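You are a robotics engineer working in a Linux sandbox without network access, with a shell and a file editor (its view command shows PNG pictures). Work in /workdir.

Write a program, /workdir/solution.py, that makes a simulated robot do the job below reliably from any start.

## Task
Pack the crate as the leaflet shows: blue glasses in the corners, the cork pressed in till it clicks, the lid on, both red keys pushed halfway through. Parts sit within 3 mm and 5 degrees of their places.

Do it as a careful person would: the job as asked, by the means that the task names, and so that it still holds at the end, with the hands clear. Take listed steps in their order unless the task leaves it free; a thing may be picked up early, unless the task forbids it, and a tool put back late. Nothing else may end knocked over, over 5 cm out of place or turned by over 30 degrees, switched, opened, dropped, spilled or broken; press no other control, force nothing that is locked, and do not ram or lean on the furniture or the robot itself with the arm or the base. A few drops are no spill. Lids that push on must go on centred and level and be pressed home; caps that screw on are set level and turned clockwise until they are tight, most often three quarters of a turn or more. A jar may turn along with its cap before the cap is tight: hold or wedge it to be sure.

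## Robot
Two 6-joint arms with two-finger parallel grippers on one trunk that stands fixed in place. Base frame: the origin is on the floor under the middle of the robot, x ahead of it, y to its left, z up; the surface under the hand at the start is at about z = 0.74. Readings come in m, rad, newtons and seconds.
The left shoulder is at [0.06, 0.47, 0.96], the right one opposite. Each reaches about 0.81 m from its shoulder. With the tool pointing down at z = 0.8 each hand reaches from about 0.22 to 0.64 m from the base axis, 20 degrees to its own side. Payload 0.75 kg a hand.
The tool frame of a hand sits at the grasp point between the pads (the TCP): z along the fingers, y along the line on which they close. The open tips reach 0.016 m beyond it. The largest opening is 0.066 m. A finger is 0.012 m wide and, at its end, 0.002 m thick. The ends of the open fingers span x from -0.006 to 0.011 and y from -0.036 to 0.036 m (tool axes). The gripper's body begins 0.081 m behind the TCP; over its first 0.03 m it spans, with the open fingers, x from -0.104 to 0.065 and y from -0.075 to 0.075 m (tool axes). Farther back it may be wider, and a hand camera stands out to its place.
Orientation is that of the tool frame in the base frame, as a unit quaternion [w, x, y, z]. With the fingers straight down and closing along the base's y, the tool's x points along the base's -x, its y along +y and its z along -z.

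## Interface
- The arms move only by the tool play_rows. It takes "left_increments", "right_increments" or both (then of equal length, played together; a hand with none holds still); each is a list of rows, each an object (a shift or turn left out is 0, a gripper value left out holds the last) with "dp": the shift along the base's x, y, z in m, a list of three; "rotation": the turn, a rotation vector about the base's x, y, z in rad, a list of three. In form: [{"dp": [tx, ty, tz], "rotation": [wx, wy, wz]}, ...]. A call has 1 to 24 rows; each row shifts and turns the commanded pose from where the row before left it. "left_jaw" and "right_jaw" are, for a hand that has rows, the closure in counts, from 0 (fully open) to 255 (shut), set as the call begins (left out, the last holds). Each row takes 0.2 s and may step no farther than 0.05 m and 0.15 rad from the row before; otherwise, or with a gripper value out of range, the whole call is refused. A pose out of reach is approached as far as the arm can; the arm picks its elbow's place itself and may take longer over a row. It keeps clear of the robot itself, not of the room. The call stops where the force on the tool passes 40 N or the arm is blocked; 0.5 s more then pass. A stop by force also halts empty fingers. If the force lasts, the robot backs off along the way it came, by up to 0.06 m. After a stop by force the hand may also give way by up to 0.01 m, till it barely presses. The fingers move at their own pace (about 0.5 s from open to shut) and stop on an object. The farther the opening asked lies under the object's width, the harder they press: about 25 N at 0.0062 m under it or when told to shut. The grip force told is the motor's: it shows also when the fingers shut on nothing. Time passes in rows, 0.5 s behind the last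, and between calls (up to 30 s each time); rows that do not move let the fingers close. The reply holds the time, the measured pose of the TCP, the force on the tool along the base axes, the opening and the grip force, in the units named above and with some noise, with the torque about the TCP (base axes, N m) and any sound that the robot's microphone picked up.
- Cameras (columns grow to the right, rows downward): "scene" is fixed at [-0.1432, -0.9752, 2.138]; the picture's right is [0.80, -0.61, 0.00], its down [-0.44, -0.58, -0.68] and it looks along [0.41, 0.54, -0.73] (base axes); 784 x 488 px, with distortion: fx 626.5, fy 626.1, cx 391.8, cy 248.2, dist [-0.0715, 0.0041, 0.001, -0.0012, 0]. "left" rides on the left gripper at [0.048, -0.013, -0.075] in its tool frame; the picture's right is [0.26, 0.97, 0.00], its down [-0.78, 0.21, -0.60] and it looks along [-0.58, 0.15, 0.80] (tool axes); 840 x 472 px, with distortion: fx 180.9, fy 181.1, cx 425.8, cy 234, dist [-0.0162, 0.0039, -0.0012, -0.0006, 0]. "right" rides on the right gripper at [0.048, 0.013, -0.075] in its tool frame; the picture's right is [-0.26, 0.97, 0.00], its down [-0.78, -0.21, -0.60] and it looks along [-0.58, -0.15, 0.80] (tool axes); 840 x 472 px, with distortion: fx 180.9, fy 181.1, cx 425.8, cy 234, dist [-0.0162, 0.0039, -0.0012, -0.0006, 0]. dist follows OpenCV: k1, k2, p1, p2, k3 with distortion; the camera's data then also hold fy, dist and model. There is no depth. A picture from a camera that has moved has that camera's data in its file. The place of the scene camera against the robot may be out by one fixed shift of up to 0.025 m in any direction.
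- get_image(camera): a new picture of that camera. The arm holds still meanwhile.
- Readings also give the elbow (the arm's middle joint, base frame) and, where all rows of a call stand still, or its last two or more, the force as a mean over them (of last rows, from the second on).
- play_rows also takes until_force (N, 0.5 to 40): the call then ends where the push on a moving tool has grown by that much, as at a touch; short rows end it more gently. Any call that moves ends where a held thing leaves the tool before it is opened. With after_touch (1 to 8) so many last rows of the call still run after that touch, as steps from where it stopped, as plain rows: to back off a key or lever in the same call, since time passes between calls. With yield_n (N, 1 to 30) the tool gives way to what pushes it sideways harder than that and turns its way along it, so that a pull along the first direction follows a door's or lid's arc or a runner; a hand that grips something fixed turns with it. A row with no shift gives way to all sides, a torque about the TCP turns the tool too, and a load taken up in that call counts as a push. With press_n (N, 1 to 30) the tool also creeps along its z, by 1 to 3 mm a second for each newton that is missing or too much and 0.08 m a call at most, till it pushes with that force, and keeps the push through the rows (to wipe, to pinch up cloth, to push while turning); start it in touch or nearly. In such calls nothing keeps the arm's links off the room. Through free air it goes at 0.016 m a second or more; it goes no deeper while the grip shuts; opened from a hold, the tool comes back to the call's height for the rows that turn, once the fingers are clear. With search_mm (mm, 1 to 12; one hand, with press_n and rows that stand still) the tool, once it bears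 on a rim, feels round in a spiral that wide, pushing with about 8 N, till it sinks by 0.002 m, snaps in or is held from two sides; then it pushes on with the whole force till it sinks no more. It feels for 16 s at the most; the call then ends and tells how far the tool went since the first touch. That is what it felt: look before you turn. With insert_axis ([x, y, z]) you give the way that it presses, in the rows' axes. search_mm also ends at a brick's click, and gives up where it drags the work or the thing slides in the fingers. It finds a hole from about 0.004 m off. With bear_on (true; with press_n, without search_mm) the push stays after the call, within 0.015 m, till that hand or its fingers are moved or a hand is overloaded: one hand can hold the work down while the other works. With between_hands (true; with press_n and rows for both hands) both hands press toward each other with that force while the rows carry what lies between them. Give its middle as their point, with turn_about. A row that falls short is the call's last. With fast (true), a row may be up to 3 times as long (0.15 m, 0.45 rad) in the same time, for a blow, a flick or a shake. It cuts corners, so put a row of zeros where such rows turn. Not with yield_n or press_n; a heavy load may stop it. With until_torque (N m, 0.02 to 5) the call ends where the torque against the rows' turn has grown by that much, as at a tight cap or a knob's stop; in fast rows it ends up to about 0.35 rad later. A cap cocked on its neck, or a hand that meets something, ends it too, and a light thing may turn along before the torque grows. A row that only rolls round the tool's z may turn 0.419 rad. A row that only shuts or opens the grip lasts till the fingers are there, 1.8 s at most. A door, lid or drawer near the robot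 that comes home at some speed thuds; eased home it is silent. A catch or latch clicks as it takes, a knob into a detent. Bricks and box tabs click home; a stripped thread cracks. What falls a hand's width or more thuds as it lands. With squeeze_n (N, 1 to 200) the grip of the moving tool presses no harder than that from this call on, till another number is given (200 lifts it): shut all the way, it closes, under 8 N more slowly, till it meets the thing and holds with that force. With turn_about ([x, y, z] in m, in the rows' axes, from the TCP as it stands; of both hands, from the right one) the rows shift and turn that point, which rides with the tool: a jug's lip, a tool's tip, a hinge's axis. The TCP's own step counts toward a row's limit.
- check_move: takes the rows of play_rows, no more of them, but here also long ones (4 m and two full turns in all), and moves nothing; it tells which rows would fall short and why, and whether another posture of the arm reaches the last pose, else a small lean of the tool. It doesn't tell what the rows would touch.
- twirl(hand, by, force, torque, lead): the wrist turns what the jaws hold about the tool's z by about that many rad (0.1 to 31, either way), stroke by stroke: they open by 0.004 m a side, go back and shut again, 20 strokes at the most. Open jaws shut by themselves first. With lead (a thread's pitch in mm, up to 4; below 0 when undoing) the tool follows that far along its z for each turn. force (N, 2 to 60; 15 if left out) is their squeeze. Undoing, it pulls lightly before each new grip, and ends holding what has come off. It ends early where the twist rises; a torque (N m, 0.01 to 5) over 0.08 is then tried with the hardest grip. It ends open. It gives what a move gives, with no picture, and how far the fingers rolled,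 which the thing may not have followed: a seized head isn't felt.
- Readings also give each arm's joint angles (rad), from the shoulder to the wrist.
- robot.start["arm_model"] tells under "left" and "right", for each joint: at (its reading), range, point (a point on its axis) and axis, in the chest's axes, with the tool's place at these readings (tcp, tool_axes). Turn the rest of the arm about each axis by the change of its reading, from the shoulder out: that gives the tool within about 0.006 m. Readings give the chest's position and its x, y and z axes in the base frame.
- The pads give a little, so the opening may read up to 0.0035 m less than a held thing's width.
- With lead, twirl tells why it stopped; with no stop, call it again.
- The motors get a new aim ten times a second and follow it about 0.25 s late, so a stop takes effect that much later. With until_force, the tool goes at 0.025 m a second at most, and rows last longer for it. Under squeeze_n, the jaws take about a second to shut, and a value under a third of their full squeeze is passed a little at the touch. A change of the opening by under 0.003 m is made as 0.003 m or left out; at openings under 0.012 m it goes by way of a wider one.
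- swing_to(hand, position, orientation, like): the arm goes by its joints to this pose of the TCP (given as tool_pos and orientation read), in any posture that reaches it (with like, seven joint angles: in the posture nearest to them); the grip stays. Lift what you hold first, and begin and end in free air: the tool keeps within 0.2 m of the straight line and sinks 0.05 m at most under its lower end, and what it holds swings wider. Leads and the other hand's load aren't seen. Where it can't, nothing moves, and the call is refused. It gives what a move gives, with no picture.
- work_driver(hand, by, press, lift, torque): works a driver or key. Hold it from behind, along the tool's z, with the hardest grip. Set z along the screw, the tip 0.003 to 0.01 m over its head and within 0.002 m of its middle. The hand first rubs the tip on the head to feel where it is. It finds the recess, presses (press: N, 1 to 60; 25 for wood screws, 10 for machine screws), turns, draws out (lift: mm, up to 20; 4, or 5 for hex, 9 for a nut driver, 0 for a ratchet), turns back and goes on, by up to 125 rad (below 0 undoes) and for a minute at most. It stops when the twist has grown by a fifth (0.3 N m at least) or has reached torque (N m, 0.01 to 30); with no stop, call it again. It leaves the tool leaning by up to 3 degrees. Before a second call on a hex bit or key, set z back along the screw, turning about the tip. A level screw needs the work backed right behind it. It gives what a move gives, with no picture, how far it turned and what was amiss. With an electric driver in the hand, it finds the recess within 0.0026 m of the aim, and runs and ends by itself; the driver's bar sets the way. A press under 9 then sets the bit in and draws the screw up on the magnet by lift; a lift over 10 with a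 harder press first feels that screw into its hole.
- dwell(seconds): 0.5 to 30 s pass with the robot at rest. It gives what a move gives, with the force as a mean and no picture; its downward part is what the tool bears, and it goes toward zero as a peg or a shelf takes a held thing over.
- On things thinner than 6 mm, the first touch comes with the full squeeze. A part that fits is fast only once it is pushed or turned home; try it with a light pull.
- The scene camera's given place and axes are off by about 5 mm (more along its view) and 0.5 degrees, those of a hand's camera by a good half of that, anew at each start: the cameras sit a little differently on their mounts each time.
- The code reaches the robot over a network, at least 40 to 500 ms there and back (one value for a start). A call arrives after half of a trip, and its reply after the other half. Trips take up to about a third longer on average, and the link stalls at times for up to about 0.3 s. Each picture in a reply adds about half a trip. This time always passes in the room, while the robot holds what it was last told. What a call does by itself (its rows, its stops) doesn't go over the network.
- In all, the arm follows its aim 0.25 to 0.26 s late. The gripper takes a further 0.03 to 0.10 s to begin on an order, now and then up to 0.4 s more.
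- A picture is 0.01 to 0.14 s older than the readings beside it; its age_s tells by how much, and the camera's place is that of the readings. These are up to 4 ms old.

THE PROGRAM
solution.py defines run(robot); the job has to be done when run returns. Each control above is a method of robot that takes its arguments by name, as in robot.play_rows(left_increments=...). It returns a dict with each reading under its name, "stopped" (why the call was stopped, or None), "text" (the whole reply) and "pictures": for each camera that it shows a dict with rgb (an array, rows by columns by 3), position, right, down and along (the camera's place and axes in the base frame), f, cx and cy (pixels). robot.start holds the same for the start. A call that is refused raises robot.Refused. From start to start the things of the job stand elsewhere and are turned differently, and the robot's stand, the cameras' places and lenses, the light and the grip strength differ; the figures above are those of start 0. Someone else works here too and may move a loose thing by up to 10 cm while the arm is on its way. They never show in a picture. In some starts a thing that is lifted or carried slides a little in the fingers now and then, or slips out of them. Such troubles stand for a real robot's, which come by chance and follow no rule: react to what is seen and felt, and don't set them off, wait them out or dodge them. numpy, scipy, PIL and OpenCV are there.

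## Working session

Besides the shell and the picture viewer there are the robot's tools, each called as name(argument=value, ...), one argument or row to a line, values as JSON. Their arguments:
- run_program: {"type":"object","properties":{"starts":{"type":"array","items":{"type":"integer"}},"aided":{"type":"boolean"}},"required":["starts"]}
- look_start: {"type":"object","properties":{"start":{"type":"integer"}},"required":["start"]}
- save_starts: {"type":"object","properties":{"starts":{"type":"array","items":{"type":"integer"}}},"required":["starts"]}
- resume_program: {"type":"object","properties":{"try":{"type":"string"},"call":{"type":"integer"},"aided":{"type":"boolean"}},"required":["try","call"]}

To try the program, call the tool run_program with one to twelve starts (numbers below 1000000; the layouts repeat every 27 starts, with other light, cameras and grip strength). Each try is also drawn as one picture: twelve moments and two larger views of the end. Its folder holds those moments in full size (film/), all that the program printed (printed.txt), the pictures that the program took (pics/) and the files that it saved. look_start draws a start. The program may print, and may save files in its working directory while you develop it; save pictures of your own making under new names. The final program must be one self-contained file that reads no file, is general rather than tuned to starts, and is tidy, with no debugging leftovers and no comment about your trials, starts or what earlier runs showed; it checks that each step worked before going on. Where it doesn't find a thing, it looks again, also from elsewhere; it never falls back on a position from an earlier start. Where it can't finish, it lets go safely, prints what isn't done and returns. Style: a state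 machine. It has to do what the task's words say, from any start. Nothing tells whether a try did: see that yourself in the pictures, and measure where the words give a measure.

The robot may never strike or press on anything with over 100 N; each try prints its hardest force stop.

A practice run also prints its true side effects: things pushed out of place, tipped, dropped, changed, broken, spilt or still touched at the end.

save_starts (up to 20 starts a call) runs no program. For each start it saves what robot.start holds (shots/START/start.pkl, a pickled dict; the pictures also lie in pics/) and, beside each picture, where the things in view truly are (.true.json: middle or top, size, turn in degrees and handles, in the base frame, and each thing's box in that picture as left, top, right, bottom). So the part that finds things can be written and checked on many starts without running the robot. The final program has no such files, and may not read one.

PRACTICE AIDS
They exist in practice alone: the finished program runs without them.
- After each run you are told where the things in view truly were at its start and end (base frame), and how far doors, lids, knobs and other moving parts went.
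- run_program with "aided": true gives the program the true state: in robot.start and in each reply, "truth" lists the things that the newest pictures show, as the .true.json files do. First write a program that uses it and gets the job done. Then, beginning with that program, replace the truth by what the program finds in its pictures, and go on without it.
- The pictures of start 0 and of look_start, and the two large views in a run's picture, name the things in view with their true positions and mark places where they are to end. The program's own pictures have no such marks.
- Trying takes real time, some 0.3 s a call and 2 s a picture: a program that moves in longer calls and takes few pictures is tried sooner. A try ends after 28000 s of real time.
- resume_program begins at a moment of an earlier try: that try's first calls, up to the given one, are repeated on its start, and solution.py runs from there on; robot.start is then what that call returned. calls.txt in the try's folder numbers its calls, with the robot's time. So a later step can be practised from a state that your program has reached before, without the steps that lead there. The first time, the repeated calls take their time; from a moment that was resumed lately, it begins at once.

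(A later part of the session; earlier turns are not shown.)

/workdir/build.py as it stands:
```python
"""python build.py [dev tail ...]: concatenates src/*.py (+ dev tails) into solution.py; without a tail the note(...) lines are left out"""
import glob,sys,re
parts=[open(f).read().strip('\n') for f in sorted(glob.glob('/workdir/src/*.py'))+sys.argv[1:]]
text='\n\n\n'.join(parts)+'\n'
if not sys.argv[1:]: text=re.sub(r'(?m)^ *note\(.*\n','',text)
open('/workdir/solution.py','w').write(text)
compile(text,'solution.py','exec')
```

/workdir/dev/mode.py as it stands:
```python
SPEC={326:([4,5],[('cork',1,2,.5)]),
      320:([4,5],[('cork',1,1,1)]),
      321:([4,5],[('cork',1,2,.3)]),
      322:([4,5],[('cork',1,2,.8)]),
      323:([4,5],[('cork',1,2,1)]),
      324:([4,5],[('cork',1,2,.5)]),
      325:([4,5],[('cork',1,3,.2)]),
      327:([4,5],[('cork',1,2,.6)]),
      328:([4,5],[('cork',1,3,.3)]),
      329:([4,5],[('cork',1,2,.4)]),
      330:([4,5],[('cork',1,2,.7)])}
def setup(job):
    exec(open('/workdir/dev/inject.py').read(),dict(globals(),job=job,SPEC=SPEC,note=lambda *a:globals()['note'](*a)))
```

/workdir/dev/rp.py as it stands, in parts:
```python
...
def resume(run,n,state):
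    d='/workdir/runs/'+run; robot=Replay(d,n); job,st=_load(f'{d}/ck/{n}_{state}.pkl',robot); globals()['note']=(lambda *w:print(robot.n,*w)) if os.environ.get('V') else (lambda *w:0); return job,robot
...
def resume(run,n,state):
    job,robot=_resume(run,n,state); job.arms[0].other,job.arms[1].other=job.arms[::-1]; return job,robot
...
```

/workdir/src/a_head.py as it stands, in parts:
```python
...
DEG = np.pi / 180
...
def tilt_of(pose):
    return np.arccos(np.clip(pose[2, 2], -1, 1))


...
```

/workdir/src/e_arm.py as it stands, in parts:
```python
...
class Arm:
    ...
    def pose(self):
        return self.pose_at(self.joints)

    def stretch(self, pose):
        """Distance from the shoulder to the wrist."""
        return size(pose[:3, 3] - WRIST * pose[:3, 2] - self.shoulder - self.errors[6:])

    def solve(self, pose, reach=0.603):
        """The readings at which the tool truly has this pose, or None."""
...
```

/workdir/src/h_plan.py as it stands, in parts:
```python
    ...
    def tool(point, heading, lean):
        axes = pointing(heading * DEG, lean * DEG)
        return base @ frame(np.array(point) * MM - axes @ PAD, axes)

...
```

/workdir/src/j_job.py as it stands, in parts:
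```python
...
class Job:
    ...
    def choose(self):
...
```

```bash
cd /workdir && for s in 320 321 322 323 325 326 327 328 329 330; do echo "== $s: $(grep -c 'take cork' runs/036_start$s/log.txt) takes; $(grep -v '^$' runs/036_start$s/log.txt | grep -i 'click\|placed\|check' | tail -1 | cut -c1-140)"; done; tail -12 runs/036_start326/log.txt | cut -c1-170; ls runs/036_start324/ck | tr '\n' ' '; sed -n 114,245p src/h_plan.py
```

```text
== 320: 3 takes;  271  72  478   check corked flask True [1.0 0.0 0.2 -0.2 0.3 0.0]
== 321: 6 takes;  269  60  602   check corked flask True [-0.3 0.2 0.6 0.1 -0.0 -0.0]
== 322: 2 takes;  166  46  315   check corked flask True [0.4 -1.1 -1.1 0.0 0.1 -0.0]
== 323: 8 takes;  277  67  562   check corked flask True [-1.4 0.4 -0.1 -0.1 0.2 0.0]
== 325: 5 takes;  210  53  464   check corked flask True [1.2 0.3 0.7 -0.1 -0.0 -0.0]
== 326: 8 takes;  282  66  536   check corked flask True [0.3 -0.0 -0.7 -0.3 -0.0 -0.0]
== 327: 8 takes;  275  67  636   check corked flask True [-0.0 -0.2 0.5 0.1 -0.1 -0.0]
== 328: 6 takes;  233  54  461   check corked flask True [-0.8 -0.4 0.6 0.0 0.1 0.0]
== 329: 8 takes;  272  66  559   check corked flask True [-0.5 0.8 0.2 -0.2 0.2 0.0]
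== 330: 3 takes;  185  50  374   check corked flask True [-0.2 0.9 0.4 -0.2 0.1 0.0]
 285  66  548 not done: the blue glass is not in its place
 285  66  548 not done: the blue glass is not in its place
 285  66  548 not done: the blue glass is not in its place
 285  66  548 not done: the blue glass is not in its place
 285  66  548 not done: the orange glass is not in its place
 285  66  548 not done: the orange glass is not in its place
 285  66  548 not done: the orange glass is not in its place
 285  66  548 not done: the orange glass is not in its place
 285  66  548 not done: the lid is not in its place
 285  66  548 not done: the key is not in its place
 285  66  548 not done: the key is not in its place
 285  66  548 END cpu 103.734564508 MB 320
105_check.pkl 107_choose.pkl 121_carry.pkl 124_recover.pkl 126_search.pkl 133_choose.pkl 137_choose.pkl 137_recover.pkl 137_search.pkl 157_choose.pkl 157_recover.pkl 157_search.pkl 178_choose.pkl 178_recover.pkl 178_search.pkl 198_choose.pkl 198_recover.pkl 198_search.pkl 219_choose.pkl 219_recover.pkl 219_search.pkl 239_choose.pkl 239_recover.pkl 239_search.pkl 259_choose.pkl 259_finish.pkl 259_recover.pkl 38_choose.pkl 62_choose.pkl 74_carry.pkl 81_enter.pkl def clearance(tool, opening, things, level=TABLE, most=8 * MM):
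    """The room round a hand. Its body must keep farther off than its fingers."""
    for shape, spare in ((fingers(round(opening / MM)), 0), (HAND_BODY, 6 * MM)):
        most = min(most, foot(shape, tool) - level - 2 * spare + 2 * MM)
        for thing in things:
            if most > 0:
                most = gap(shape, tool, thing.shape, thing.pose, most + spare) - spare
    return most


def upward(tool):
    """The way up that keeps a thing midway between the fingers."""
    return unit(EZ - tool[2, 1] * tool[:3, 1])


def hand_at(pose, opening):
    return [Part(fingers(round(opening / MM)), pose), Part(HAND_BODY, pose)]


def release_opening(grasp, place):
    """How far the fingers open to let go; in the crate there is little room."""
    return max(grasp.width + 7 * MM, 14 * MM) if place else grasp.opening


class Planner:
    """Picks the arm and the grasp by which a thing gets to one of several poses with the most ease and room."""

    def __init__(self, arms, world):
        self.arms, self.world = arms, world
        self.shunned = []  # arms and tool poses with which a grasp has failed

    def station(self, arm, tool, opening, offsets, things, level=TABLE):
        """The cost of being at a pose and at some offsets from it."""
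        poses = [shifted(tool, offset) for offset in ((0, 0, 0), *offsets)]
        strain = max(arm.strain(pose) for pose in poses)
        room = min(clearance(pose, opening, things, level) for pose in poses) if np.isfinite(strain) else 0
        return strain + (8 * MM / room - 1) if room > 1.2 * MM else np.inf

    def pick(self, arm, thing, grasp):
        """The cost of getting the fingers round a thing. As a last resort they may roll a toppled neighbour aside."""
        tool = thing.pose @ grasp.pose
        if gap(HAND_BODY, tool, thing.shape, thing.pose, 4 * MM) < 4 * MM:
            return np.inf
        others, turned = self.world.apart_from(thing), tool @ grasp.held
        jostles = size(difference(turned, thing.pose)[3:]) > DEG and any(
            gap(thing.shape, turned, other.shape, other.pose, 2 * MM) < 2 * MM
            for other in others if other is not thing.parent)
        firm = [other for other in others if other.kind.period or not is_tipped(other.pose)]
        holder = hand_at(thing.parent.pose, thing.parent.opening) if thing.parent in self.arms else []
        level, above = min(foot(thing.shape, thing.pose), TABLE), [0.03 * upward(tool)]
        cost = self.station(arm, tool, grasp.opening, above, others + holder, level)
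        if np.isinf(cost) and firm != others:
            if clearance(shifted(tool, 9 * MM * EZ), grasp.opening, others, level) > 0:
                cost = 10 + self.station(arm, tool, grasp.opening, above, firm + holder, level)
        snags = grasp.edgewise and clearance(shifted(tool, -FEEL * EZ), grasp.width, others, level - FEEL) <= 0
        return cost + 4 * jostles + 6 * snags

    def plan(self, thing, goals, grasps, place=None):
        """The best plan, or None.

        `goals` are pairs of a pose and its own cost. A held thing is taken over only with the grasps given;
        one that cannot be stood aside goes on as first planned, though it may sit a little otherwise in the fingers.
        """
        options = [(0, 0, arm, thing.grasp._replace(held=held)) for arm in self.arms if thing.parent is arm
                   for held in [thing.local] + [thing.grasp.held] * thing.kind.tight]
        for arm, grasp in product([arm for arm in self.arms if not self.world.load(arm)], grasps):
            tool = thing.pose @ grasp.pose
            failures = sum(other is arm and size(difference(pose, tool)[3:]) < 25 * DEG for other, pose in self.shunned)
            cost = grasp.cost + 2 * failures
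            options.append((cost + arm.strain(tool), cost, arm, grasp))
        others = [other for other in self.world.apart_from(thing) if other.parent is not thing]
        entry = self.world.one(Kinds.crate).pose[:3, :3] @ place.entry if place else np.zeros(3)
        way_in = [entry + 0.025 * EZ, entry] + [entry / 3, entry * 2 / 3] * bool(size(entry) > 2 * entry[2])
        best, known, poses = Plan(np.inf, *[None] * 5), {}, np.reshape([goal for goal, _ in goals], (-1, 4, 4))
        for bound, cost, arm, grasp in sorted(options, key=lambda option: option[0]):
            if bound >= best.cost:
                break
            ends, opening = poses @ inverse(grasp.held), release_opening(grasp, place)
            level = abs(ends[:, 2, 1]) < np.where(poses[:, 2, 3] > CRUISE, 0.8, 0.3)
            sound = np.flatnonzero(level & (ends[:, 2, 2] < -0.4))
            if len(sound) and thing.parent is not arm:
                cost += self.pick(arm, thing, grasp)
            for end, (goal, extra) in ((ends[k], goals[k]) for k in sound):
                if cost + extra < best.cost:
                    key = (arm, opening, (end.round(3) + 0.0).tobytes())
                    if key not in known:
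                        known[key] = self.station(arm, end, opening, way_in, others)
                    if cost + extra + known[key] < best.cost:
                        best = Plan(cost + extra + known[key], arm, thing, grasp, goal, place)
        return best if best.arm else None


# ---------------------------------------------------------------- getting about


class Pilot:
    """Moves the hands over the things on the table, and takes pictures."""

    def __init__(self, arms, world):
        self.arms, self.world = arms, world

    def parts(self, arm, pose):
        """The hand and its load as shapes, with the tool at a pose."""
        load = self.world.load(arm)
        return hand_at(pose, arm.opening) + ([Part(load.shape, pose @ load.local)] if load else [])

    def lowest(self, arm, pose):
        """The lowest point of the hand and its load, which may hang a little askew."""
        load = self.world.load(arm)
        heights = [foot(*part) for part in self.parts(arm, pose)]
        return min(*heights, heights[-1] - 0.1 * load.shape.radius if load else np.inf)

    def room(self, arm, pose, most):
        """The distance from a hand and its load to the other hand and the leaflet."""
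        other = arm.other
        around = self.parts(other, other.pose) + [(thing.shape, thing.pose) for thing in self.world.all(Kinds.leaflet)]
        return min(gap(*part, *obstacle, most) for part in self.parts(arm, pose) for obstacle in around)

    def raised(self, arm, pose, reach=0.596):
        """A pose lifted clear of everything on the table, and drawn in where that takes it out of reach."""
        pose = shifted(pose, max(CRUISE - self.lowest(arm, pose), 0) * EZ)
        outward = unit((apply(pose, -WRIST * EZ) - arm.shoulder) * (1, 1, 0))
        return shifted(pose, -1.1 * max(arm.stretch(pose) - reach, 0) * outward)

    def rise(self, arm):
        """Lifts a hand straight up, slowly if it reaches far; by the shoulder alone where the wrist cannot follow."""
        pose, pace = self.raised(arm, arm.pose), 0.01 if arm.stretch(arm.pose) > 0.55 else 0.02
        lift = pose[2, 3] - arm.pose[2, 3]
        if lift > 8 * MM:
            arm.follow(arm.straight(pose, pace) or arm.sweep(arm.joints, arm.joints - np.eye(6)[1] * lift / 0.35))

    def route(self, arm, goal):
```

```bash
cd /workdir && for s in 326 323; do echo == $s; awk '/INJECT/{f=1} f' runs/036_start$s/log.txt | grep -v 'not done\|compare\|sight' | grep 'take\|down\|found\|trouble\|shut\|check' | cut -c1-160; done; echo; awk '/INJECT/{f=1} f' runs/036_start324/log.txt | grep -v 'not done' | head -40 | cut -c1-150
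```

```text
== 326
 136  37  264 trouble: injected slip
 144  39  278 found cork 0.76 0.97 [302.2 393.7 745.0] 2 False
 144  39  278 take cork left 5.1 [302.2 393.7 745.0] lean 18 stretch 0.307 to [317.9 0.3 796.7]
 150  41  291 take cork left 14.9 [303.0 394.0 751.1] lean 25 stretch 0.344 to [334.7 268.1 758.5]
 161  43  343   shut [-0.5 -0.4 0.3 -0.1 0.3 0.3] opening 24.1 [0.3 0.3 1.2]
 172  43  362   down [-1.0 0.1 -0.3 0.1 -0.2 -0.0] 24.099999999999998 [-3.0 1.1 1.9]
 175  44  365 take cork left 6.7 [330.5 253.8 752.6] lean 25 stretch 0.344 to [332.4 257.6 742.5]
 179  45  373 take cork left 6.9 [334.4 257.3 748.1] lean 30 stretch 0.372 to [332.4 257.6 742.5]
 189  47  396   shut [-0.2 -0.7 0.3 -0.1 -0.1 0.1] opening 24.1 [-1.2 0.2 1.3]
 199  47  415   down [0.2 0.5 -0.6 0.4 -0.7 0.0] 24.099999999999998 [0.6 0.2 0.2]
 202  48  418 take cork left 1.7 [333.2 255.0 751.8] lean 1 stretch 0.348 to [317.9 0.3 796.7]
 213  50  438   shut [1.5 0.2 0.8 0.2 0.1 0.0] opening 23.5 [-0.1 0.5 0.9]
 234  56  469   check0 corked flask True [-0.3 -1.6 0.9 -0.2 0.0 -0.0]
 234  56  469   check corked flask True [-0.2 -2.1 -1.1 0.1 0.1 -0.0]
 234  56  469 take corked flask left 0.0 [317.5 -1.7 781.0] lean 0 stretch 0.542 to [317.7 0.4 747.5]
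 246  58  489   shut [-0.9 -0.4 -1.0 -0.4 -0.0 -0.2] opening 22.8 [-2.4 2.9 3.2]
 282  66  536   check0 corked flask True [-0.0 -0.3 2.1 0.4 -0.1 0.0]
 282  66  536   check corked flask True [0.3 -0.0 -0.7 -0.3 -0.0 -0.0]
== 323
 125  36  253 trouble: injected slip
 132  38  263 found cork 0.8 0.93 [356.6 284.6 750.8] 4 False
 132  38  263 take cork left 1.9 [356.6 284.6 750.8] lean 13 stretch 0.353 to [315.6 2.9 796.7]
 138  40  277 take cork left 11.9 [355.5 281.4 752.0] lean 24 stretch 0.365 to [334.7 268.1 758.5]
 149  42  330   shut [0.4 -0.5 0.6 -0.1 0.2 0.1] opening 24.3 [-1.1 1.6 2.5]
 158  42  347   down [0.2 -0.1 -1.0 -0.1 -0.6 -0.1] 24.299999999999997 [-1.6 0.2 2.6]
 161  43  350 take cork left 6.1 [331.3 262.6 754.0] lean 30 stretch 0.368 to [333.4 200.0 742.5]
 167  45  365 take cork left 11.7 [329.7 260.2 753.1] lean 27 stretch 0.371 to [334.7 268.1 758.5]
 171  46  400 take cork left 6.5 [330.6 263.4 750.1] lean 30 stretch 0.37 to [333.4 200.0 742.5]
 181  48  418   shut [0.2 0.2 0.9 0.0 0.4 -0.0] opening 24.3 [-0.6 0.5 0.3]
 191  48  436   down [-0.0 -0.4 -0.3 -0.1 -0.6 -0.0] 24.299999999999997 [-1.8 1.8 0.5]
 194  49  439 take cork left 1.3 [334.2 199.6 752.7] lean 9 stretch 0.385 to [315.6 2.9 796.7]
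 209  51  466   shut [-0.0 1.0 0.0 -0.9 -0.1 0.4] opening 24.0 [-1.7 1.4 1.2]
 229  57  496   check0 corked flask True [0.4 -2.0 1.2 -0.7 0.6 0.0]
 229  57  496   check corked flask True [0.6 -2.3 0.1 -0.2 0.2 -0.0]
 229  57  496 take corked flask left 0.0 [316.1 0.4 782.2] lean 0 stretch 0.539 to [315.5 2.6 747.5]
 240  59  516   shut [0.0 0.1 0.9 -0.3 0.3 -0.2] opening 23.4 [1.6 -3.2 10.3]
 277  67  562   check0 corked flask True [-1.4 0.4 0.6 -0.6 0.9 -0.0]
 277  67  562   check corked flask True [-1.4 0.4 -0.1 -0.1 0.2 0.0]

 122  36  243 INJECT drop cork [313.8 410.2 847.1]
 124  36  247 trouble: injected slip
 133  38  262   track rack 0.84 tint 0.98 506 [-0.9 0.5 -2.7 -0.5 0.4 -0.2]
 133  38  262   track key 0.76 0.66 tint 0.99 61 [-0.8 0.3 0.7 0.7 0.5 0.8]
 133  38  262 found cork 0.75 0.97 [284.6 506.7 749.4] 3 False
 133  38  262 take cork left 7.2 [284.6 506.7 749.4] lean 17 stretch 0.278 to [319.7 1.2 796.7]
 137  39  271   track cork 0.65 0.79 0.79 0.6 0.67 tint 0.96 61 [1.4 -10.6 13.1 -77.6 67.6 73.1]
 137  39  271 trouble: the cork is out of reach
 157  47  338   track crate 0.69 tint 0.96 1047 [-0.0 -0.4 0.2 -0.3 0.2 0.1]
 157  47  338   track rack 0.7 tint 0.98 1563 [0.6 -1.1 3.0 0.5 -0.1 0.4]
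 157  47  338   track lid 0.73 tint 0.93 444 [0.6 1.3 1.1 -0.2 -0.1 -0.2]
 157  47  338   track blue glass 0.71 0.57 tint 0.92 314 [-0.1 1.1 1.1 0.2 0.1 -0.0]
 157  47  338   track blue glass 0.63 0.5 tint 0.92 261 [1.0 -0.6 -1.6 -0.1 0.4 0.0]
 157  47  338   track blue glass 0.57 0.41 tint 0.97 365 [0.7 1.0 -0.3 0.4 0.2 0.0]
 157  47  338   track blue glass 0.53 0.49 tint 0.95 243 [1.6 0.4 -0.7 0.2 -0.4 0.0]
 157  47  338   track orange glass 0.67 0.46 tint 0.89 416 [0.7 0.7 0.0 -0.0 0.0 0.0]
 157  47  338   track orange glass 0.67 0.49 tint 0.95 333 [0.3 0.3 -0.3 -0.1 0.4 -0.0]
 157  47  338   track orange glass 0.56 0.42 tint 0.98 291 [-0.2 0.3 -0.3 -0.1 0.8 -0.0]
 157  47  338   track orange glass 0.58 0.47 tint 0.97 277 [-1.0 1.6 1.7 0.0 0.3 -0.0]
 157  47  338   track key 0.71 0.58 tint 0.88 86 [2.5 0.1 -3.9 0.1 0.8 0.1]
 157  47  338   track key 0.63 0.6 tint 0.99 79 [2.1 1.9 -3.1 -0.7 -0.2 -0.0]
 157  47  338   track cork 0.76 0.79 0.79 0.7 0.69 tint 0.97 61 [-0.1 0.0 1.4 -1.7 -0.3 -1.2]
 157  47  338 trouble: the cork is out of reach
 178  55  406   track crate 0.75 tint 0.96 1028 [0.2 0.4 0.4 0.4 -0.1 -0.1]
 178  55  406   track rack 0.77 tint 0.98 1333 [0.5 1.1 -3.5 -0.7 -0.3 -0.3]
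 178  55  406   track lid 0.68 tint 0.99 482 [1.0 -1.3 -2.0 0.2 -0.0 0.3]
 178  55  406   track blue glass 0.7 0.48 tint 0.9 359 [0.7 -0.6 -0.4 -0.3 0.1 0.0]
 178  55  406   track blue glass 0.6 0.48 tint 0.92 265 [-0.9 -0.4 0.3 -0.6 1.0 0.0]
 178  55  406   track blue glass 0.61 0.47 tint 0.95 374 [0.9 0.6 0.7 0.0 0.3 -0.0]
 178  55  406   track blue glass 0.74 0.49 tint 0.87 264 [0.6 0.6 3.8 -0.1 0.1 -0.0]
 178  55  406   track orange glass 0.65 0.49 tint 0.88 357 [-0.0 0.1 0.3 0.1 0.2 -0.0]
 178  55  406   track orange glass 0.63 0.51 tint 0.96 332 [-0.6 0.1 1.0 0.1 -0.7 0.0]
 178  55  406   track orange glass 0.65 0.59 tint 0.97 201 [2.8 0.7 1.1 0.3 -0.1 0.0]
 178  55  406   track orange glass 0.54 0.46 tint 0.97 295 [0.4 -0.3 -0.1 0.2 -0.5 0.0]
 178  55  406   track key 0.7 0.62 tint 0.96 120 [-2.5 0.1 3.2 -1.0 0.4 0.5]
 178  55  406   track key 0.68 0.63 tint 0.93 71 [-1.5 -2.1 3.6 0.3 0.0 1.4]
 178  55  406 trouble: the cork is out of reach
 198  63  474   track crate 0.69 tint 0.96 1059 [0.1 -0.4 -0.3 -0.5 0.0 0.1]
 198  63  474   track rack 0.75 tint 0.98 1543 [-0.2 -0.7 2.9 0.9 0.5 0.1]
 198  63  474   track lid 0.73 tint 0.96 418 [-3.4 2.1 3.6 0.3 0.1 0.3]
```

```bash
cd /workdir && sed -n 1,91p src/h_plan.py; grep -n "def strain" -A16 src/e_arm.py; grep -n "def solve" -A28 src/e_arm.py
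```

```text
# ---------------------------------------------------------------- grasps and plans

CRUISE = TABLE + 0.13
FEEL = 5.5 * MM  # how much lower the fingers feel for the ground beside a divider that lies flat
Grasp = namedtuple("Grasp", "pose held width opening cost edgewise sliding", defaults=[False, False])
Place = namedtuple("Place", "kind pose entry")
Plan = namedtuple("Plan", "cost arm thing grasp goal place")


def grasps_at(points, headings, leans, width, opening, cost=0.0, twist=0.0, base=np.eye(4)):
    """Tool poses in a thing's axes, and its pose in the tool's once the fingers have shut and turned it by `twist`.

    Lengths are in millimetres and angles in degrees.
    """
    def tool(point, heading, lean):
        axes = pointing(heading * DEG, lean * DEG)
        return base @ frame(np.array(point) * MM - axes @ PAD, axes)

    return [Grasp(tool(point, heading + twist, lean), inverse(tool(point, heading, lean)),
                  width * MM, opening * MM, cost + ((lean - 5) / 25) ** 2)
            for point, heading, lean in product(points, headings, leans)]


def handle_grasps(alongs, height, leans):
    """Grasps of the lid's handle; the fingers may turn the lid as they shut."""
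    return [grasp for twist, along in product(range(-36, 37, 12), alongs)
            for grasp in grasps_at([(along, 0, height)], (0, 180), leans, 18, 40 + abs(twist) / 2,
                                   (twist / 15) ** 2 + min(abs(along), 15) / 4, twist)]


def divider_grasps(thing):
    """Grasps of a divider by its faces; the fingers may stand a leaning one up as they shut."""
    tilt = roll_of(thing.pose)
    leaning = 10 * DEG < abs(tilt) < 60 * DEG and not isinstance(thing.parent, Arm)
    return [grasp._replace(pose=frame(rotation=about_y(-twist)) @ frame((0.021 * np.sin(twist), 0, 0)) @ grasp.pose)
            for twist, (height, cost) in product(np.linspace(0, tilt, 1 + 3 * leaning), ((25, 0), (30, 2)))
            for grasp in grasps_at([(0, 0, height)], (90, -90), range(-20, 45, 10), 3, 20 + 33 * abs(np.sin(twist)),
                                   cost + 8 * abs(twist))]


def sliding_grasps_of(thing):
    """The ways to hold the crate, the rack or the lid to slide it over the table."""
    grasps = {Kinds.crate: grasps_at([(-85.5, 0, 44), (85.5, 0, 44)], (90, -90), range(0, 45, 5), 9, 28),
              Kinds.rack: grasps_at([(x, 0, 17) for x in RACK_SLOTS], (90, -90), range(0, 35, 10), 16, 28),
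              Kinds.lid: handle_grasps((-38, -24, 24, 38), 26, range(30, 64, 4))}
    return [grasp._replace(sliding=True) for grasp in grasps[thing.kind]]


def grasps_of(thing, neck_leans=(0, 10, 20)):
    """The ways to hold a thing for its place, deep in the fingers if there is room."""
    kind, all_round = thing.kind, range(0, 360, 15)
    if kind is Kinds.key:
        ends = [(0, -17, 0), (0, 17, 0)] if thing.pose[2, 2] > 0.7 else []
        return grasps_at(ends, (90, -90), range(-20, 50, 10), 12, 30)
    if kind is Kinds.lid:
        return handle_grasps((-10, 0, 10), 23, range(0, 54, 4))
    if kind in (Kinds.flask, Kinds.corked, Kinds.cork):
        return grasps_at([(0, 0, 15 if kind is Kinds.cork else 52.5)], all_round, neck_leans, 24.8, 43)
    if kind.shape is GLASS:
        return [grasp for height, opening, cost in ((50, 56, 0), (58, 56, 3), (58, 49, 5))
                for grasp in grasps_at([(0, 0, height)], all_round, range(0, 45, 10), 40.5, opening, cost)]
    return divider_grasps(thing)


def rough_grasps_of(thing):
    """The ways to hold a thing from above however it lies, to move it somewhere handier or to turn it over."""
    kind, tilt, leans = thing.kind, roll_of(thing.pose), range(-45, 55, 5)
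    if kind is Kinds.key:
        upright = thing.pose[2, 2] > 0.7
        base = np.eye(4) if upright else frame(rotation=about_y(-np.pi / 2))
        grasps = grasps_at([(0, 0, 2)], (0, 180), leans, 54, 66, 0.5, base=base)
        for twist in range(-45, 46, 15):
            grasps += grasps_at([(0, 0, 0)], (90, -90), (-30, -15, *range(0, 55, 5)), 12 if upright else 16,
                                32 + abs(twist) / 3, (twist / 25) ** 2, twist, base)
        return grasps
    if not is_tipped(thing.pose) or kind is Kinds.lid:
        return grasps_of(thing, range(-40, 41, 10))
    if kind.period:
        base = frame(kind.shape.middle, about_y(-np.pi / 2))
        return [grasp._replace(edgewise=True)
                for along, lean, opening in product((-44, 44, -72, 72, -81, 81), range(0, 45, 10), (56, 49))
                for grasp in grasps_at([(0, along, 4.5 + 5 * np.sin(lean * DEG))], (90, -90), [lean], 42, opening,
                                       lean / 8 + (abs(along) - 44) / 8 + (56 - opening) / 4, base=base)]
    girths = ([(24, 38, 0.3), (36, 39, 0), (48, 40, 0.3), (58, 41, 1)] if kind.shape is GLASS
              else [(12, 24.8, 0)] if kind is Kinds.cork else [(24, 46.6, 0), (52, 24.8, 2)])
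    twists = range(0, 180, 30) if is_inverted(thing.pose) else [0]
    return [grasp for (height, width, cost), (spare, tight), twist in product(girths, ((15, 0), (7, 2)), twists)
            for grasp in grasps_at([(0, 0, 0)], (0, 180), leans, width, width + spare,
                                   cost + tight, twist, frame(height * MM * EZ, about_y(-tilt)))]


88:    def strain(self, pose):
89-        """How awkward a pose is: 0 for an easy one, infinite for one out of reach."""
90-        joints, stretch = self.solve(pose, 0.6), self.stretch(pose)
91-        if joints is None or stretch < 0.27 or joints[4] < 0.25 or abs(joints[3]) > 2.4 or abs(joints[5]) > 2.8:
92-            return np.inf
93-        excess = [(stretch - 0.56) / 0.025, (0.38 - stretch) / 0.05, (0.9 - joints[4]) / 0.4, abs(joints[5]) - 1.6]
94-        return (np.clip(excess, 0, None) ** 2).sum()
95-
96-    def heading(self, point):
97-        return np.arctan2(point[1] - self.shoulder[1], point[0] - self.shoulder[0])
98-
99-    # -- soft joints
100-
101-    def _read(self, reply):
102-        joints = np.delete(reply[self.hand + "_joint angles"], 2) * self.signs
103-        miss = reply[self.hand + "_tool_pos"] - self._forward(joints)[:3, 3]
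104-        self.joints = joints + np.linalg.pinv(self._jacobian(joints)[:3], 0.05) @ miss
74:    def solve(self, pose, reach=0.603):
75-        """The readings at which the tool truly has this pose, or None."""
76-        wrist = pose[:3, 3] - WRIST * pose[:3, 2] - self.shoulder - self.errors[6:]
77-        span = size(wrist)
78-        if not 0.12 < span < reach:
79-            return None
80-        waist, slope = np.arctan2(wrist[1], wrist[0]), np.arccos(wrist[2] / span)
81-        upper = slope - np.arccos((UPPER_ARM**2 + span**2 - FOREARM**2) / (2 * UPPER_ARM * span)) - ELBOW_OFFSET
82-        fore = slope + np.arccos((FOREARM**2 + span**2 - UPPER_ARM**2) / (2 * FOREARM * span))
83-        rest = (about_z(waist) @ about_y(fore)).T @ pose[:3, :3]
84-        angles = np.arctan2(rest[1, 2], rest[0, 2]), tilt_of(rest), np.arctan2(rest[2, 1], -rest[2, 0])
85-        joints = np.array([waist, upper, fore - upper, *angles]) - self.errors[:6]
86-        return joints if (joints > JOINT_LOW).all() and (joints < JOINT_HIGH).all() else None
87-
88-    def strain(self, pose):
89-        """How awkward a pose is: 0 for an easy one, infinite for one out of reach."""
90-        joints, stretch = self.solve(pose, 0.6), self.stretch(pose)
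91-        if joints is None or stretch < 0.27 or joints[4] < 0.25 or abs(joints[3]) > 2.4 or abs(joints[5]) > 2.8:
92-            return np.inf
93-        excess = [(stretch - 0.56) / 0.025, (0.38 - stretch) / 0.05, (0.9 - joints[4]) / 0.4, abs(joints[5]) - 1.6]
94-        return (np.clip(excess, 0, None) ** 2).sum()
95-
96-    def heading(self, point):
97-        return np.arctan2(point[1] - self.shoulder[1], point[0] - self.shoulder[0])
98-
99-    # -- soft joints
100-
101-    def _read(self, reply):
102-        joints = np.delete(reply[self.hand + "_joint angles"], 2) * self.signs
```

```bash
cd /workdir && sed -i 's/stretch < 0.27 or/stretch < 0.2 or/' src/e_arm.py && grep -n "JOINT_LOW\b.*=\|JOINT_HIGH\b.*=" -A1 src/*.py | head; grep -n "def stretch" -A4 src/e_arm.py; grep -n "strain(" src/*.py; sed -n 245,342p src/h_plan.py; cat > dev/k14.py <<'EOF'
from l3 import *
job,robot=resume('036_start324',157,'choose'); t0=time.time()
try:
    job.choose(); p=job.plan; tool=p.thing.pose@p.grasp.pose
    print('PLAN',p.cost,p.arm.hand,p.thing.kind.name,p.thing.middle*1000,p.goal[:3,3]*1000,tilt_of(p.goal)/DEG,bool(p.place),time.time()-t0,p.arm.stretch(tool)*1000,p.arm.solve(tool)/DEG,np.arccos(-tool[2,2])/DEG)
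except Trouble as e: print('TROUBLE',e)
EOF
cd dev && python k14.py
```

```text
src/e_arm.py:5:JOINT_LOW = np.array([-3.0, -1.7, 0.3, -2.6, 0.15, -3.0])
src/e_arm.py:6:JOINT_HIGH = np.array([3.0, 1.205, 3.0, 2.6, 2.1, 3.0])
src/e_arm.py-7-TURNABOUT = np.array([1, 1, 3, 2, 2, 2]) * MM
70:    def stretch(self, pose):
71-        """Distance from the shoulder to the wrist."""
72-        return size(pose[:3, 3] - WRIST * pose[:3, 2] - self.shoulder - self.errors[6:])
73-
74-    def solve(self, pose, reach=0.603):
src/e_arm.py:88:    def strain(self, pose):
src/h_plan.py:148:        strain = max(arm.strain(pose) for pose in poses)
src/h_plan.py:183:            options.append((cost + arm.strain(tool), cost, arm, grasp))
src/h_plan.py:289:            cost = lean / (15 * DEG) + 6 * (factor - 1) + 2 * abs(extra) + 0.5 * arm.strain(pose)
src/h_plan.py:306:            strain, back = arm.strain(tool), inverse(tool @ arm.mount)
    def route(self, arm, goal):
        """The readings on a way over to above the goal, and the room that it leaves."""
        start, goal, routes = arm.pose, self.raised(arm, goal), []
        for via in ([], [start], [goal], [start, goal]):
            stops = [arm.solve(pose, 0.605) for pose in [self.raised(arm, pose, 0.48) for pose in via] + [goal]]
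            if any(joints is None for joints in stops):
                continue
            path = [joints for a, b in zip([arm.joints] + stops, stops) for joints in arm.sweep(a, b)]
            lifted = [arm.solve(self.raised(arm, arm.pose_at(joints), 0.6), 0.605) for joints in path]
            path = [old if new is None or size(new - old) > 0.5 else new for old, new in zip(path, lifted)]
            routes.append((min(self.room(arm, arm.pose_at(joints), 25 * MM) for joints in path), path))
            if routes[-1][0] >= min(self.room(arm, start, 25 * MM), self.room(arm, goal, 25 * MM)) - 1 * MM:
                break
        return max(routes, key=lambda route: route[0], default=(0, None))

    def travel(self, arm, goal, insist=True):
        """Goes up, and over to above the goal; the other hand makes way if need be."""
        self.rise(arm)
        if arm.calls > 25:
            arm.swing(arm.joints)
        room, path = self.route(arm, goal)
        if room < 10 * MM and insist:
            self.park(arm.other, False)
            room, path = self.route(arm, goal)
        if room <= 0:
            raise Trouble(f"there is no free way for the {arm.hand} hand")
        arm.follow(path)

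    def home(self, arm):
        """The pose in which a hand waits; a load stays about level."""
        lean = min(np.arccos(-arm.pose[2, 2]), 40 * DEG) if self.world.load(arm) else 10 * DEG
        return frame((0.39 + 0.1 * np.sin(lean - 10 * DEG), 0.45 * arm.side, 0.98), pointing(0, lean))

    def park(self, arm, insist=True):
        if size(difference(self.home(arm), arm.pose)[:3]) > 0.03:
            self.travel(arm, self.home(arm), insist)

    def viewpoint(self, arm, target, distance, turned=0.0, roll=0.0, aside=0.0):
        """A pose from which the camera sees a point, as steeply and from as near that distance as may be."""
        least, best = np.inf, None
        for lean, factor, extra in product(np.arange(10, 55, 5) * DEG, (1, 1.13, 1.27, 1.42, 1.6), (0, -0.3, 0.3)):
            axes = pointing(arm.heading(target) + turned + extra, lean, roll)
            sight = factor * distance * unit(np.array([-0.1, np.tan(aside), 1]))
            pose = frame(target - axes @ (arm.mount[:3, 3] + sight), axes)
            cost = lean / (15 * DEG) + 6 * (factor - 1) + 2 * abs(extra) + 0.5 * arm.strain(pose)
            if cost < least and self.lowest(arm, pose) > CRUISE and self.room(arm, pose, 0.03) >= 0.03:
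                least, best = cost, pose
        return best

    def post(self, arm, thing, tools):
        """Takes an idle hand to where it best sees what the other one holds at the first of some poses."""
        worker, view = arm.other, copy(arm.view)
        busy = [part for tool in tools for part in self.parts(worker, tool)]
        pose = tools[0] @ thing.local
        target = apply(pose, thing.shape.middle)
        hiding = busy[:2] + [(other.shape, other.pose) for other in self.world.things
                             if size(other.middle - target) < 0.15 and other is not thing]
        view.screens = [(fingers(round(arm.opening / MM)), inverse(arm.mount))]
        own = unit(target - apply(tools[0], worker.mount[:3, 3]))

        def worth(tool):
            strain, back = arm.strain(tool), inverse(tool @ arm.mount)
            if strain > 3 or (abs(view.project(apply(back, target)) - view.centre + (0, 100)) > (330, 110)).any():
                return 0
            count = Trace(view, thing.shape, back @ pose, [(shape, back @ at) for shape, at in hiding], 4.0).count
            return count * (1.1 - (own @ unit(target - inverse(back)[:3, 3])) ** 2) / (1 + 0.1 * strain)

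        options = [(1.4 * worth(arm.pose), arm.pose)]
        for bearing, distance, aside, lean in product(np.arange(-150, 151, 20) * DEG, (0.17, 0.21, 0.25, 0.29),
                                                      (-1, 0, 1), (15 * DEG, 40 * DEG)):
            bearing += arm.heading(target)
            axes = pointing(bearing + aside * 50 * DEG, lean)
            tool = self.raised(arm, frame(target - distance * about_z(bearing)[:, 0] - axes @ arm.mount[:3, 3], axes))
            options.append((worth(tool), tool))
        for value, tool in sorted(options, key=lambda option: -option[0]):
            gaps = (gap(*part, *obstacle, 0.035) for part in self.parts(arm, tool) for obstacle in busy)
            if value > 0 and min(gaps) >= 0.035:
                if tool is options[0][1]:
                    return True
                room, path = self.route(arm, tool)
                if room >= 20 * MM:
                    arm.follow(path)
                    return True
        return False

    def look(self, arm):
        view, other = arm.look(), arm.other
        view.screens += [(shape, inverse(view.pose) @ pose) for shape, pose in self.parts(other, other.pose)[:2]]
        return view

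    def look_at(self, arm, target, distance, *angles):
        """A list of one view of a point, or of none if no pose gives one."""
        self.park(arm.other)
        pose = self.viewpoint(arm, np.array(target), distance, *angles)
        if pose is None:
            return []
        self.travel(arm, pose)
        return [self.look(arm)]
PLAN 14.595504716910948 left cork [284.5 505.5 753.3] [333.4 200.  742.5] 19.999999999999993 False 2.0241384506225586 256.3939550457829 [ 36.3  21.7 140.8 -48.4  41.5 157.7] 35.00000000000002
```

```bash
cd /workdir && sed -i 's/stretch < 0.2 or/stretch < 0.23 or/' src/e_arm.py && (cd dev && python k14.py) && echo /workdir/runs/036_start324/ck/157_choose.pkl > dev/resume.txt && echo 11 > dev/rest.txt && python build.py dev/x3.py
```

```text
PLAN 14.595504716910948 left cork [284.5 505.5 753.3] [333.4 200.  742.5] 19.999999999999993 False 1.9250805377960205 256.3939550457829 [ 36.3  21.7 140.8 -48.4  41.5 157.7] 35.00000000000002
```

```bash
cd /workdir && echo 15 > dev/rest.txt
```

```text
(no output)
```

resume_program(
  try="036_start324",
  call=157,
)

```text
start 324: the program ran to its end; ended at 449 s after 61 calls; force stops 0; side effects: none; picture: runs/037_start324/film.png
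truly, at the start (base frame, m): plywood crate middle [0.461, 0.06, 0.798], turned -91.0 degrees; crate lid middle [0.728, -0.242, 0.757], turned -106.0 degrees; card divider middle [0.526, 0.318, 0.769], turned -92.0 degrees; card divider middle [0.56, 0.317, 0.769], turned -92.0 degrees; card divider middle [0.594, 0.316, 0.769], turned -92.0 degrees; card divider middle [0.628, 0.315, 0.769], turned -92.0 degrees; green flask middle [0.445, 0.394, 0.777], turned 161.0 degrees; red lid key middle [0.481, 0.268, 0.756], turned -78.0 degrees; red lid key middle [0.609, 0.089, 0.748], turned 15.0 degrees; blue cordial glass middle [0.548, -0.149, 0.779], turned 80.0 degrees; blue cordial glass middle [0.536, -0.214, 0.779], turned 80.0 degrees; blue cordial glass middle [0.524, -0.279, 0.779], turned 80.0 degrees; blue cordial glass middle [0.512, -0.344, 0.779], turned 80.0 degrees; orange cordial glass middle [0.483, -0.137, 0.779], turned 80.0 degrees; orange cordial glass middle [0.471, -0.202, 0.779], turned 80.0 degrees; orange cordial glass middle [0.459, -0.267, 0.779], turned 80.0 degrees
truly, at the end (base frame, m): plywood crate middle [0.324, -0.007, 0.798], turned -90.0 degrees; crate lid middle [0.728, -0.242, 0.757], turned -106.0 degrees; card divider middle [0.526, 0.318, 0.769], turned -92.0 degrees; card divider middle [0.56, 0.317, 0.769], turned -92.0 degrees; card divider middle [0.594, 0.316, 0.769], turned -92.0 degrees; card divider middle [0.628, 0.315, 0.769], turned -92.0 degrees; green flask middle [0.323, -0.007, 0.777], turned 163.0 degrees; red lid key middle [0.481, 0.268, 0.756], turned -78.0 degrees; red lid key middle [0.609, 0.089, 0.748], turned 15.0 degrees; blue cordial glass middle [0.548, -0.149, 0.779], turned 80.0 degrees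; blue cordial glass middle [0.536, -0.214, 0.779], turned 80.0 degrees; blue cordial glass middle [0.524, -0.279, 0.779], turned 80.0 degrees; blue cordial glass middle [0.512, -0.344, 0.779], turned 80.0 degrees; orange cordial glass middle [0.483, -0.137, 0.779], turned 80.0 degrees; orange cordial glass middle [0.471, -0.202, 0.779], turned 80.0 degrees; orange cordial glass middle [0.459, -0.267, 0.779], turned 80.0 degrees
```

```bash
cd /workdir; grep -v 'not done\|compare\|sight' runs/037_start324/log.txt | cut -c1-160 | head -40
```

```text
 157   0    0 take cork left 14.6 [284.5 505.5 753.3] lean 35 stretch 0.256 to [333.4 200.0 742.5]
 162   1  352   track cork 0.8 0.8 0.79 0.62 0.59 tint 1.0 55 [-1.2 -2.8 -5.0 0.7 0.1 0.3]
 164   2  355   track cork 0.78 0.78 0.78 0.55 0.55 tint 1.0 107 [-0.5 2.3 4.8 -1.3 -0.3 1.6]
 168   2  362   shut [0.9 1.5 0.7 -0.2 -0.2 0.2] opening 24.2 [0.4 -0.3 2.1]
 179   2  383   down [-0.8 0.5 -0.8 -0.4 0.2 -0.2] 24.2 [-1.6 1.1 1.7]
 182   3  386   track cork 0.63 0.72 0.73 0.84 0.53 tint 1.0 40 [2.3 -1.7 0.5 -0.3 -0.5 -180.0]
 182   3  386 take cork left 1.1 [335.8 198.3 752.9] lean 0 stretch 0.392 to [319.9 1.1 796.9]
 187   4  395   track cork 0.68 0.72 0.75 0.82 0.49 tint 1.0 40 [-0.5 1.3 -2.4 1.7 -0.3 -0.0]
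 189   5  398   track cork 0.68 0.69 0.71 0.8 0.46 tint 1.0 82 [-1.1 0.1 -1.0 1.2 2.6 0.0]
 194   5  407   shut [1.4 0.4 0.9 -0.3 0.3 0.0] opening 23.8 [-0.8 2.0 -0.3]
 198   5  420   watcher True [536.7 -135.3 888.6] [0.1 0.6 -0.8]
 207   9  427   brink [0.1 -0.3 0.6 0.3 -0.8 -0.0] [0.8 -1.9 2.0]
 210   9  431   probe [-0.5 0.0 0.4 0.5 -0.7 -0.2] [0.3 1.5 3.2]
 211   9  434   pressed 9 [-0.6 0.7 1.2 0.4 -0.7 -0.2] [-1.0 3.5 1.7] snap
 211   9  434   seated [-0.1 1.1 1.2 0.4 -0.7 -0.2] [-1.0 3.5 1.7] 23.8
 215  11  438   check0 corked flask True [-0.6 -0.4 1.0 0.2 -0.1 0.0]
 215  11  438   check corked flask True [-0.5 -0.1 -0.8 -0.3 0.2 -0.0]
 218  11  449 END cpu 11.213544452 MB 268
```

```bash
cd /workdir && rm -f dev/rest.txt && : > dev/mode.py && python build.py && python dev/unused.py; wc -l solution.py; cp solution.py bak/solution_ctx14_a.py; rm -rf bak/src_ctx14_a; cp -r src bak/src_ctx14_a; diff bak/solution_ctx13_a.py solution.py
```

```text
once: ['numpy']
outline {'eye'}
undefined set()
attrs never read set()
2405 lines; >120: 0 >140: 0
2404 solution.py
696c696
<         if joints is None or stretch < 0.27 or joints[4] < 0.25 or abs(joints[3]) > 2.4 or abs(joints[5]) > 2.8:
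---
>         if joints is None or stretch < 0.23 or joints[4] < 0.25 or abs(joints[3]) > 2.4 or abs(joints[5]) > 2.8:
915c915
< WOOD, BROWN = Tint(29, 14, 0.27, 0.12), Tint(19, 18, 0.14, 0.08)
---
> WOOD, BROWN = Tint(29, 14, 0.27, 0.12), Tint(19, 18, 0.14, 0.025)
2140c2140,2142
<                 raise Trouble(f"the {thing.kind.name} is not where it was")
---
>                 self.planner.shunned += [(arm, tool)] * (self.troubles > 0)
>                 if doubt == 1 or self.troubles < 3:  # the closer look may lie in the hand's shadow
>                     raise Trouble(f"the {thing.kind.name} is not where it was")
```

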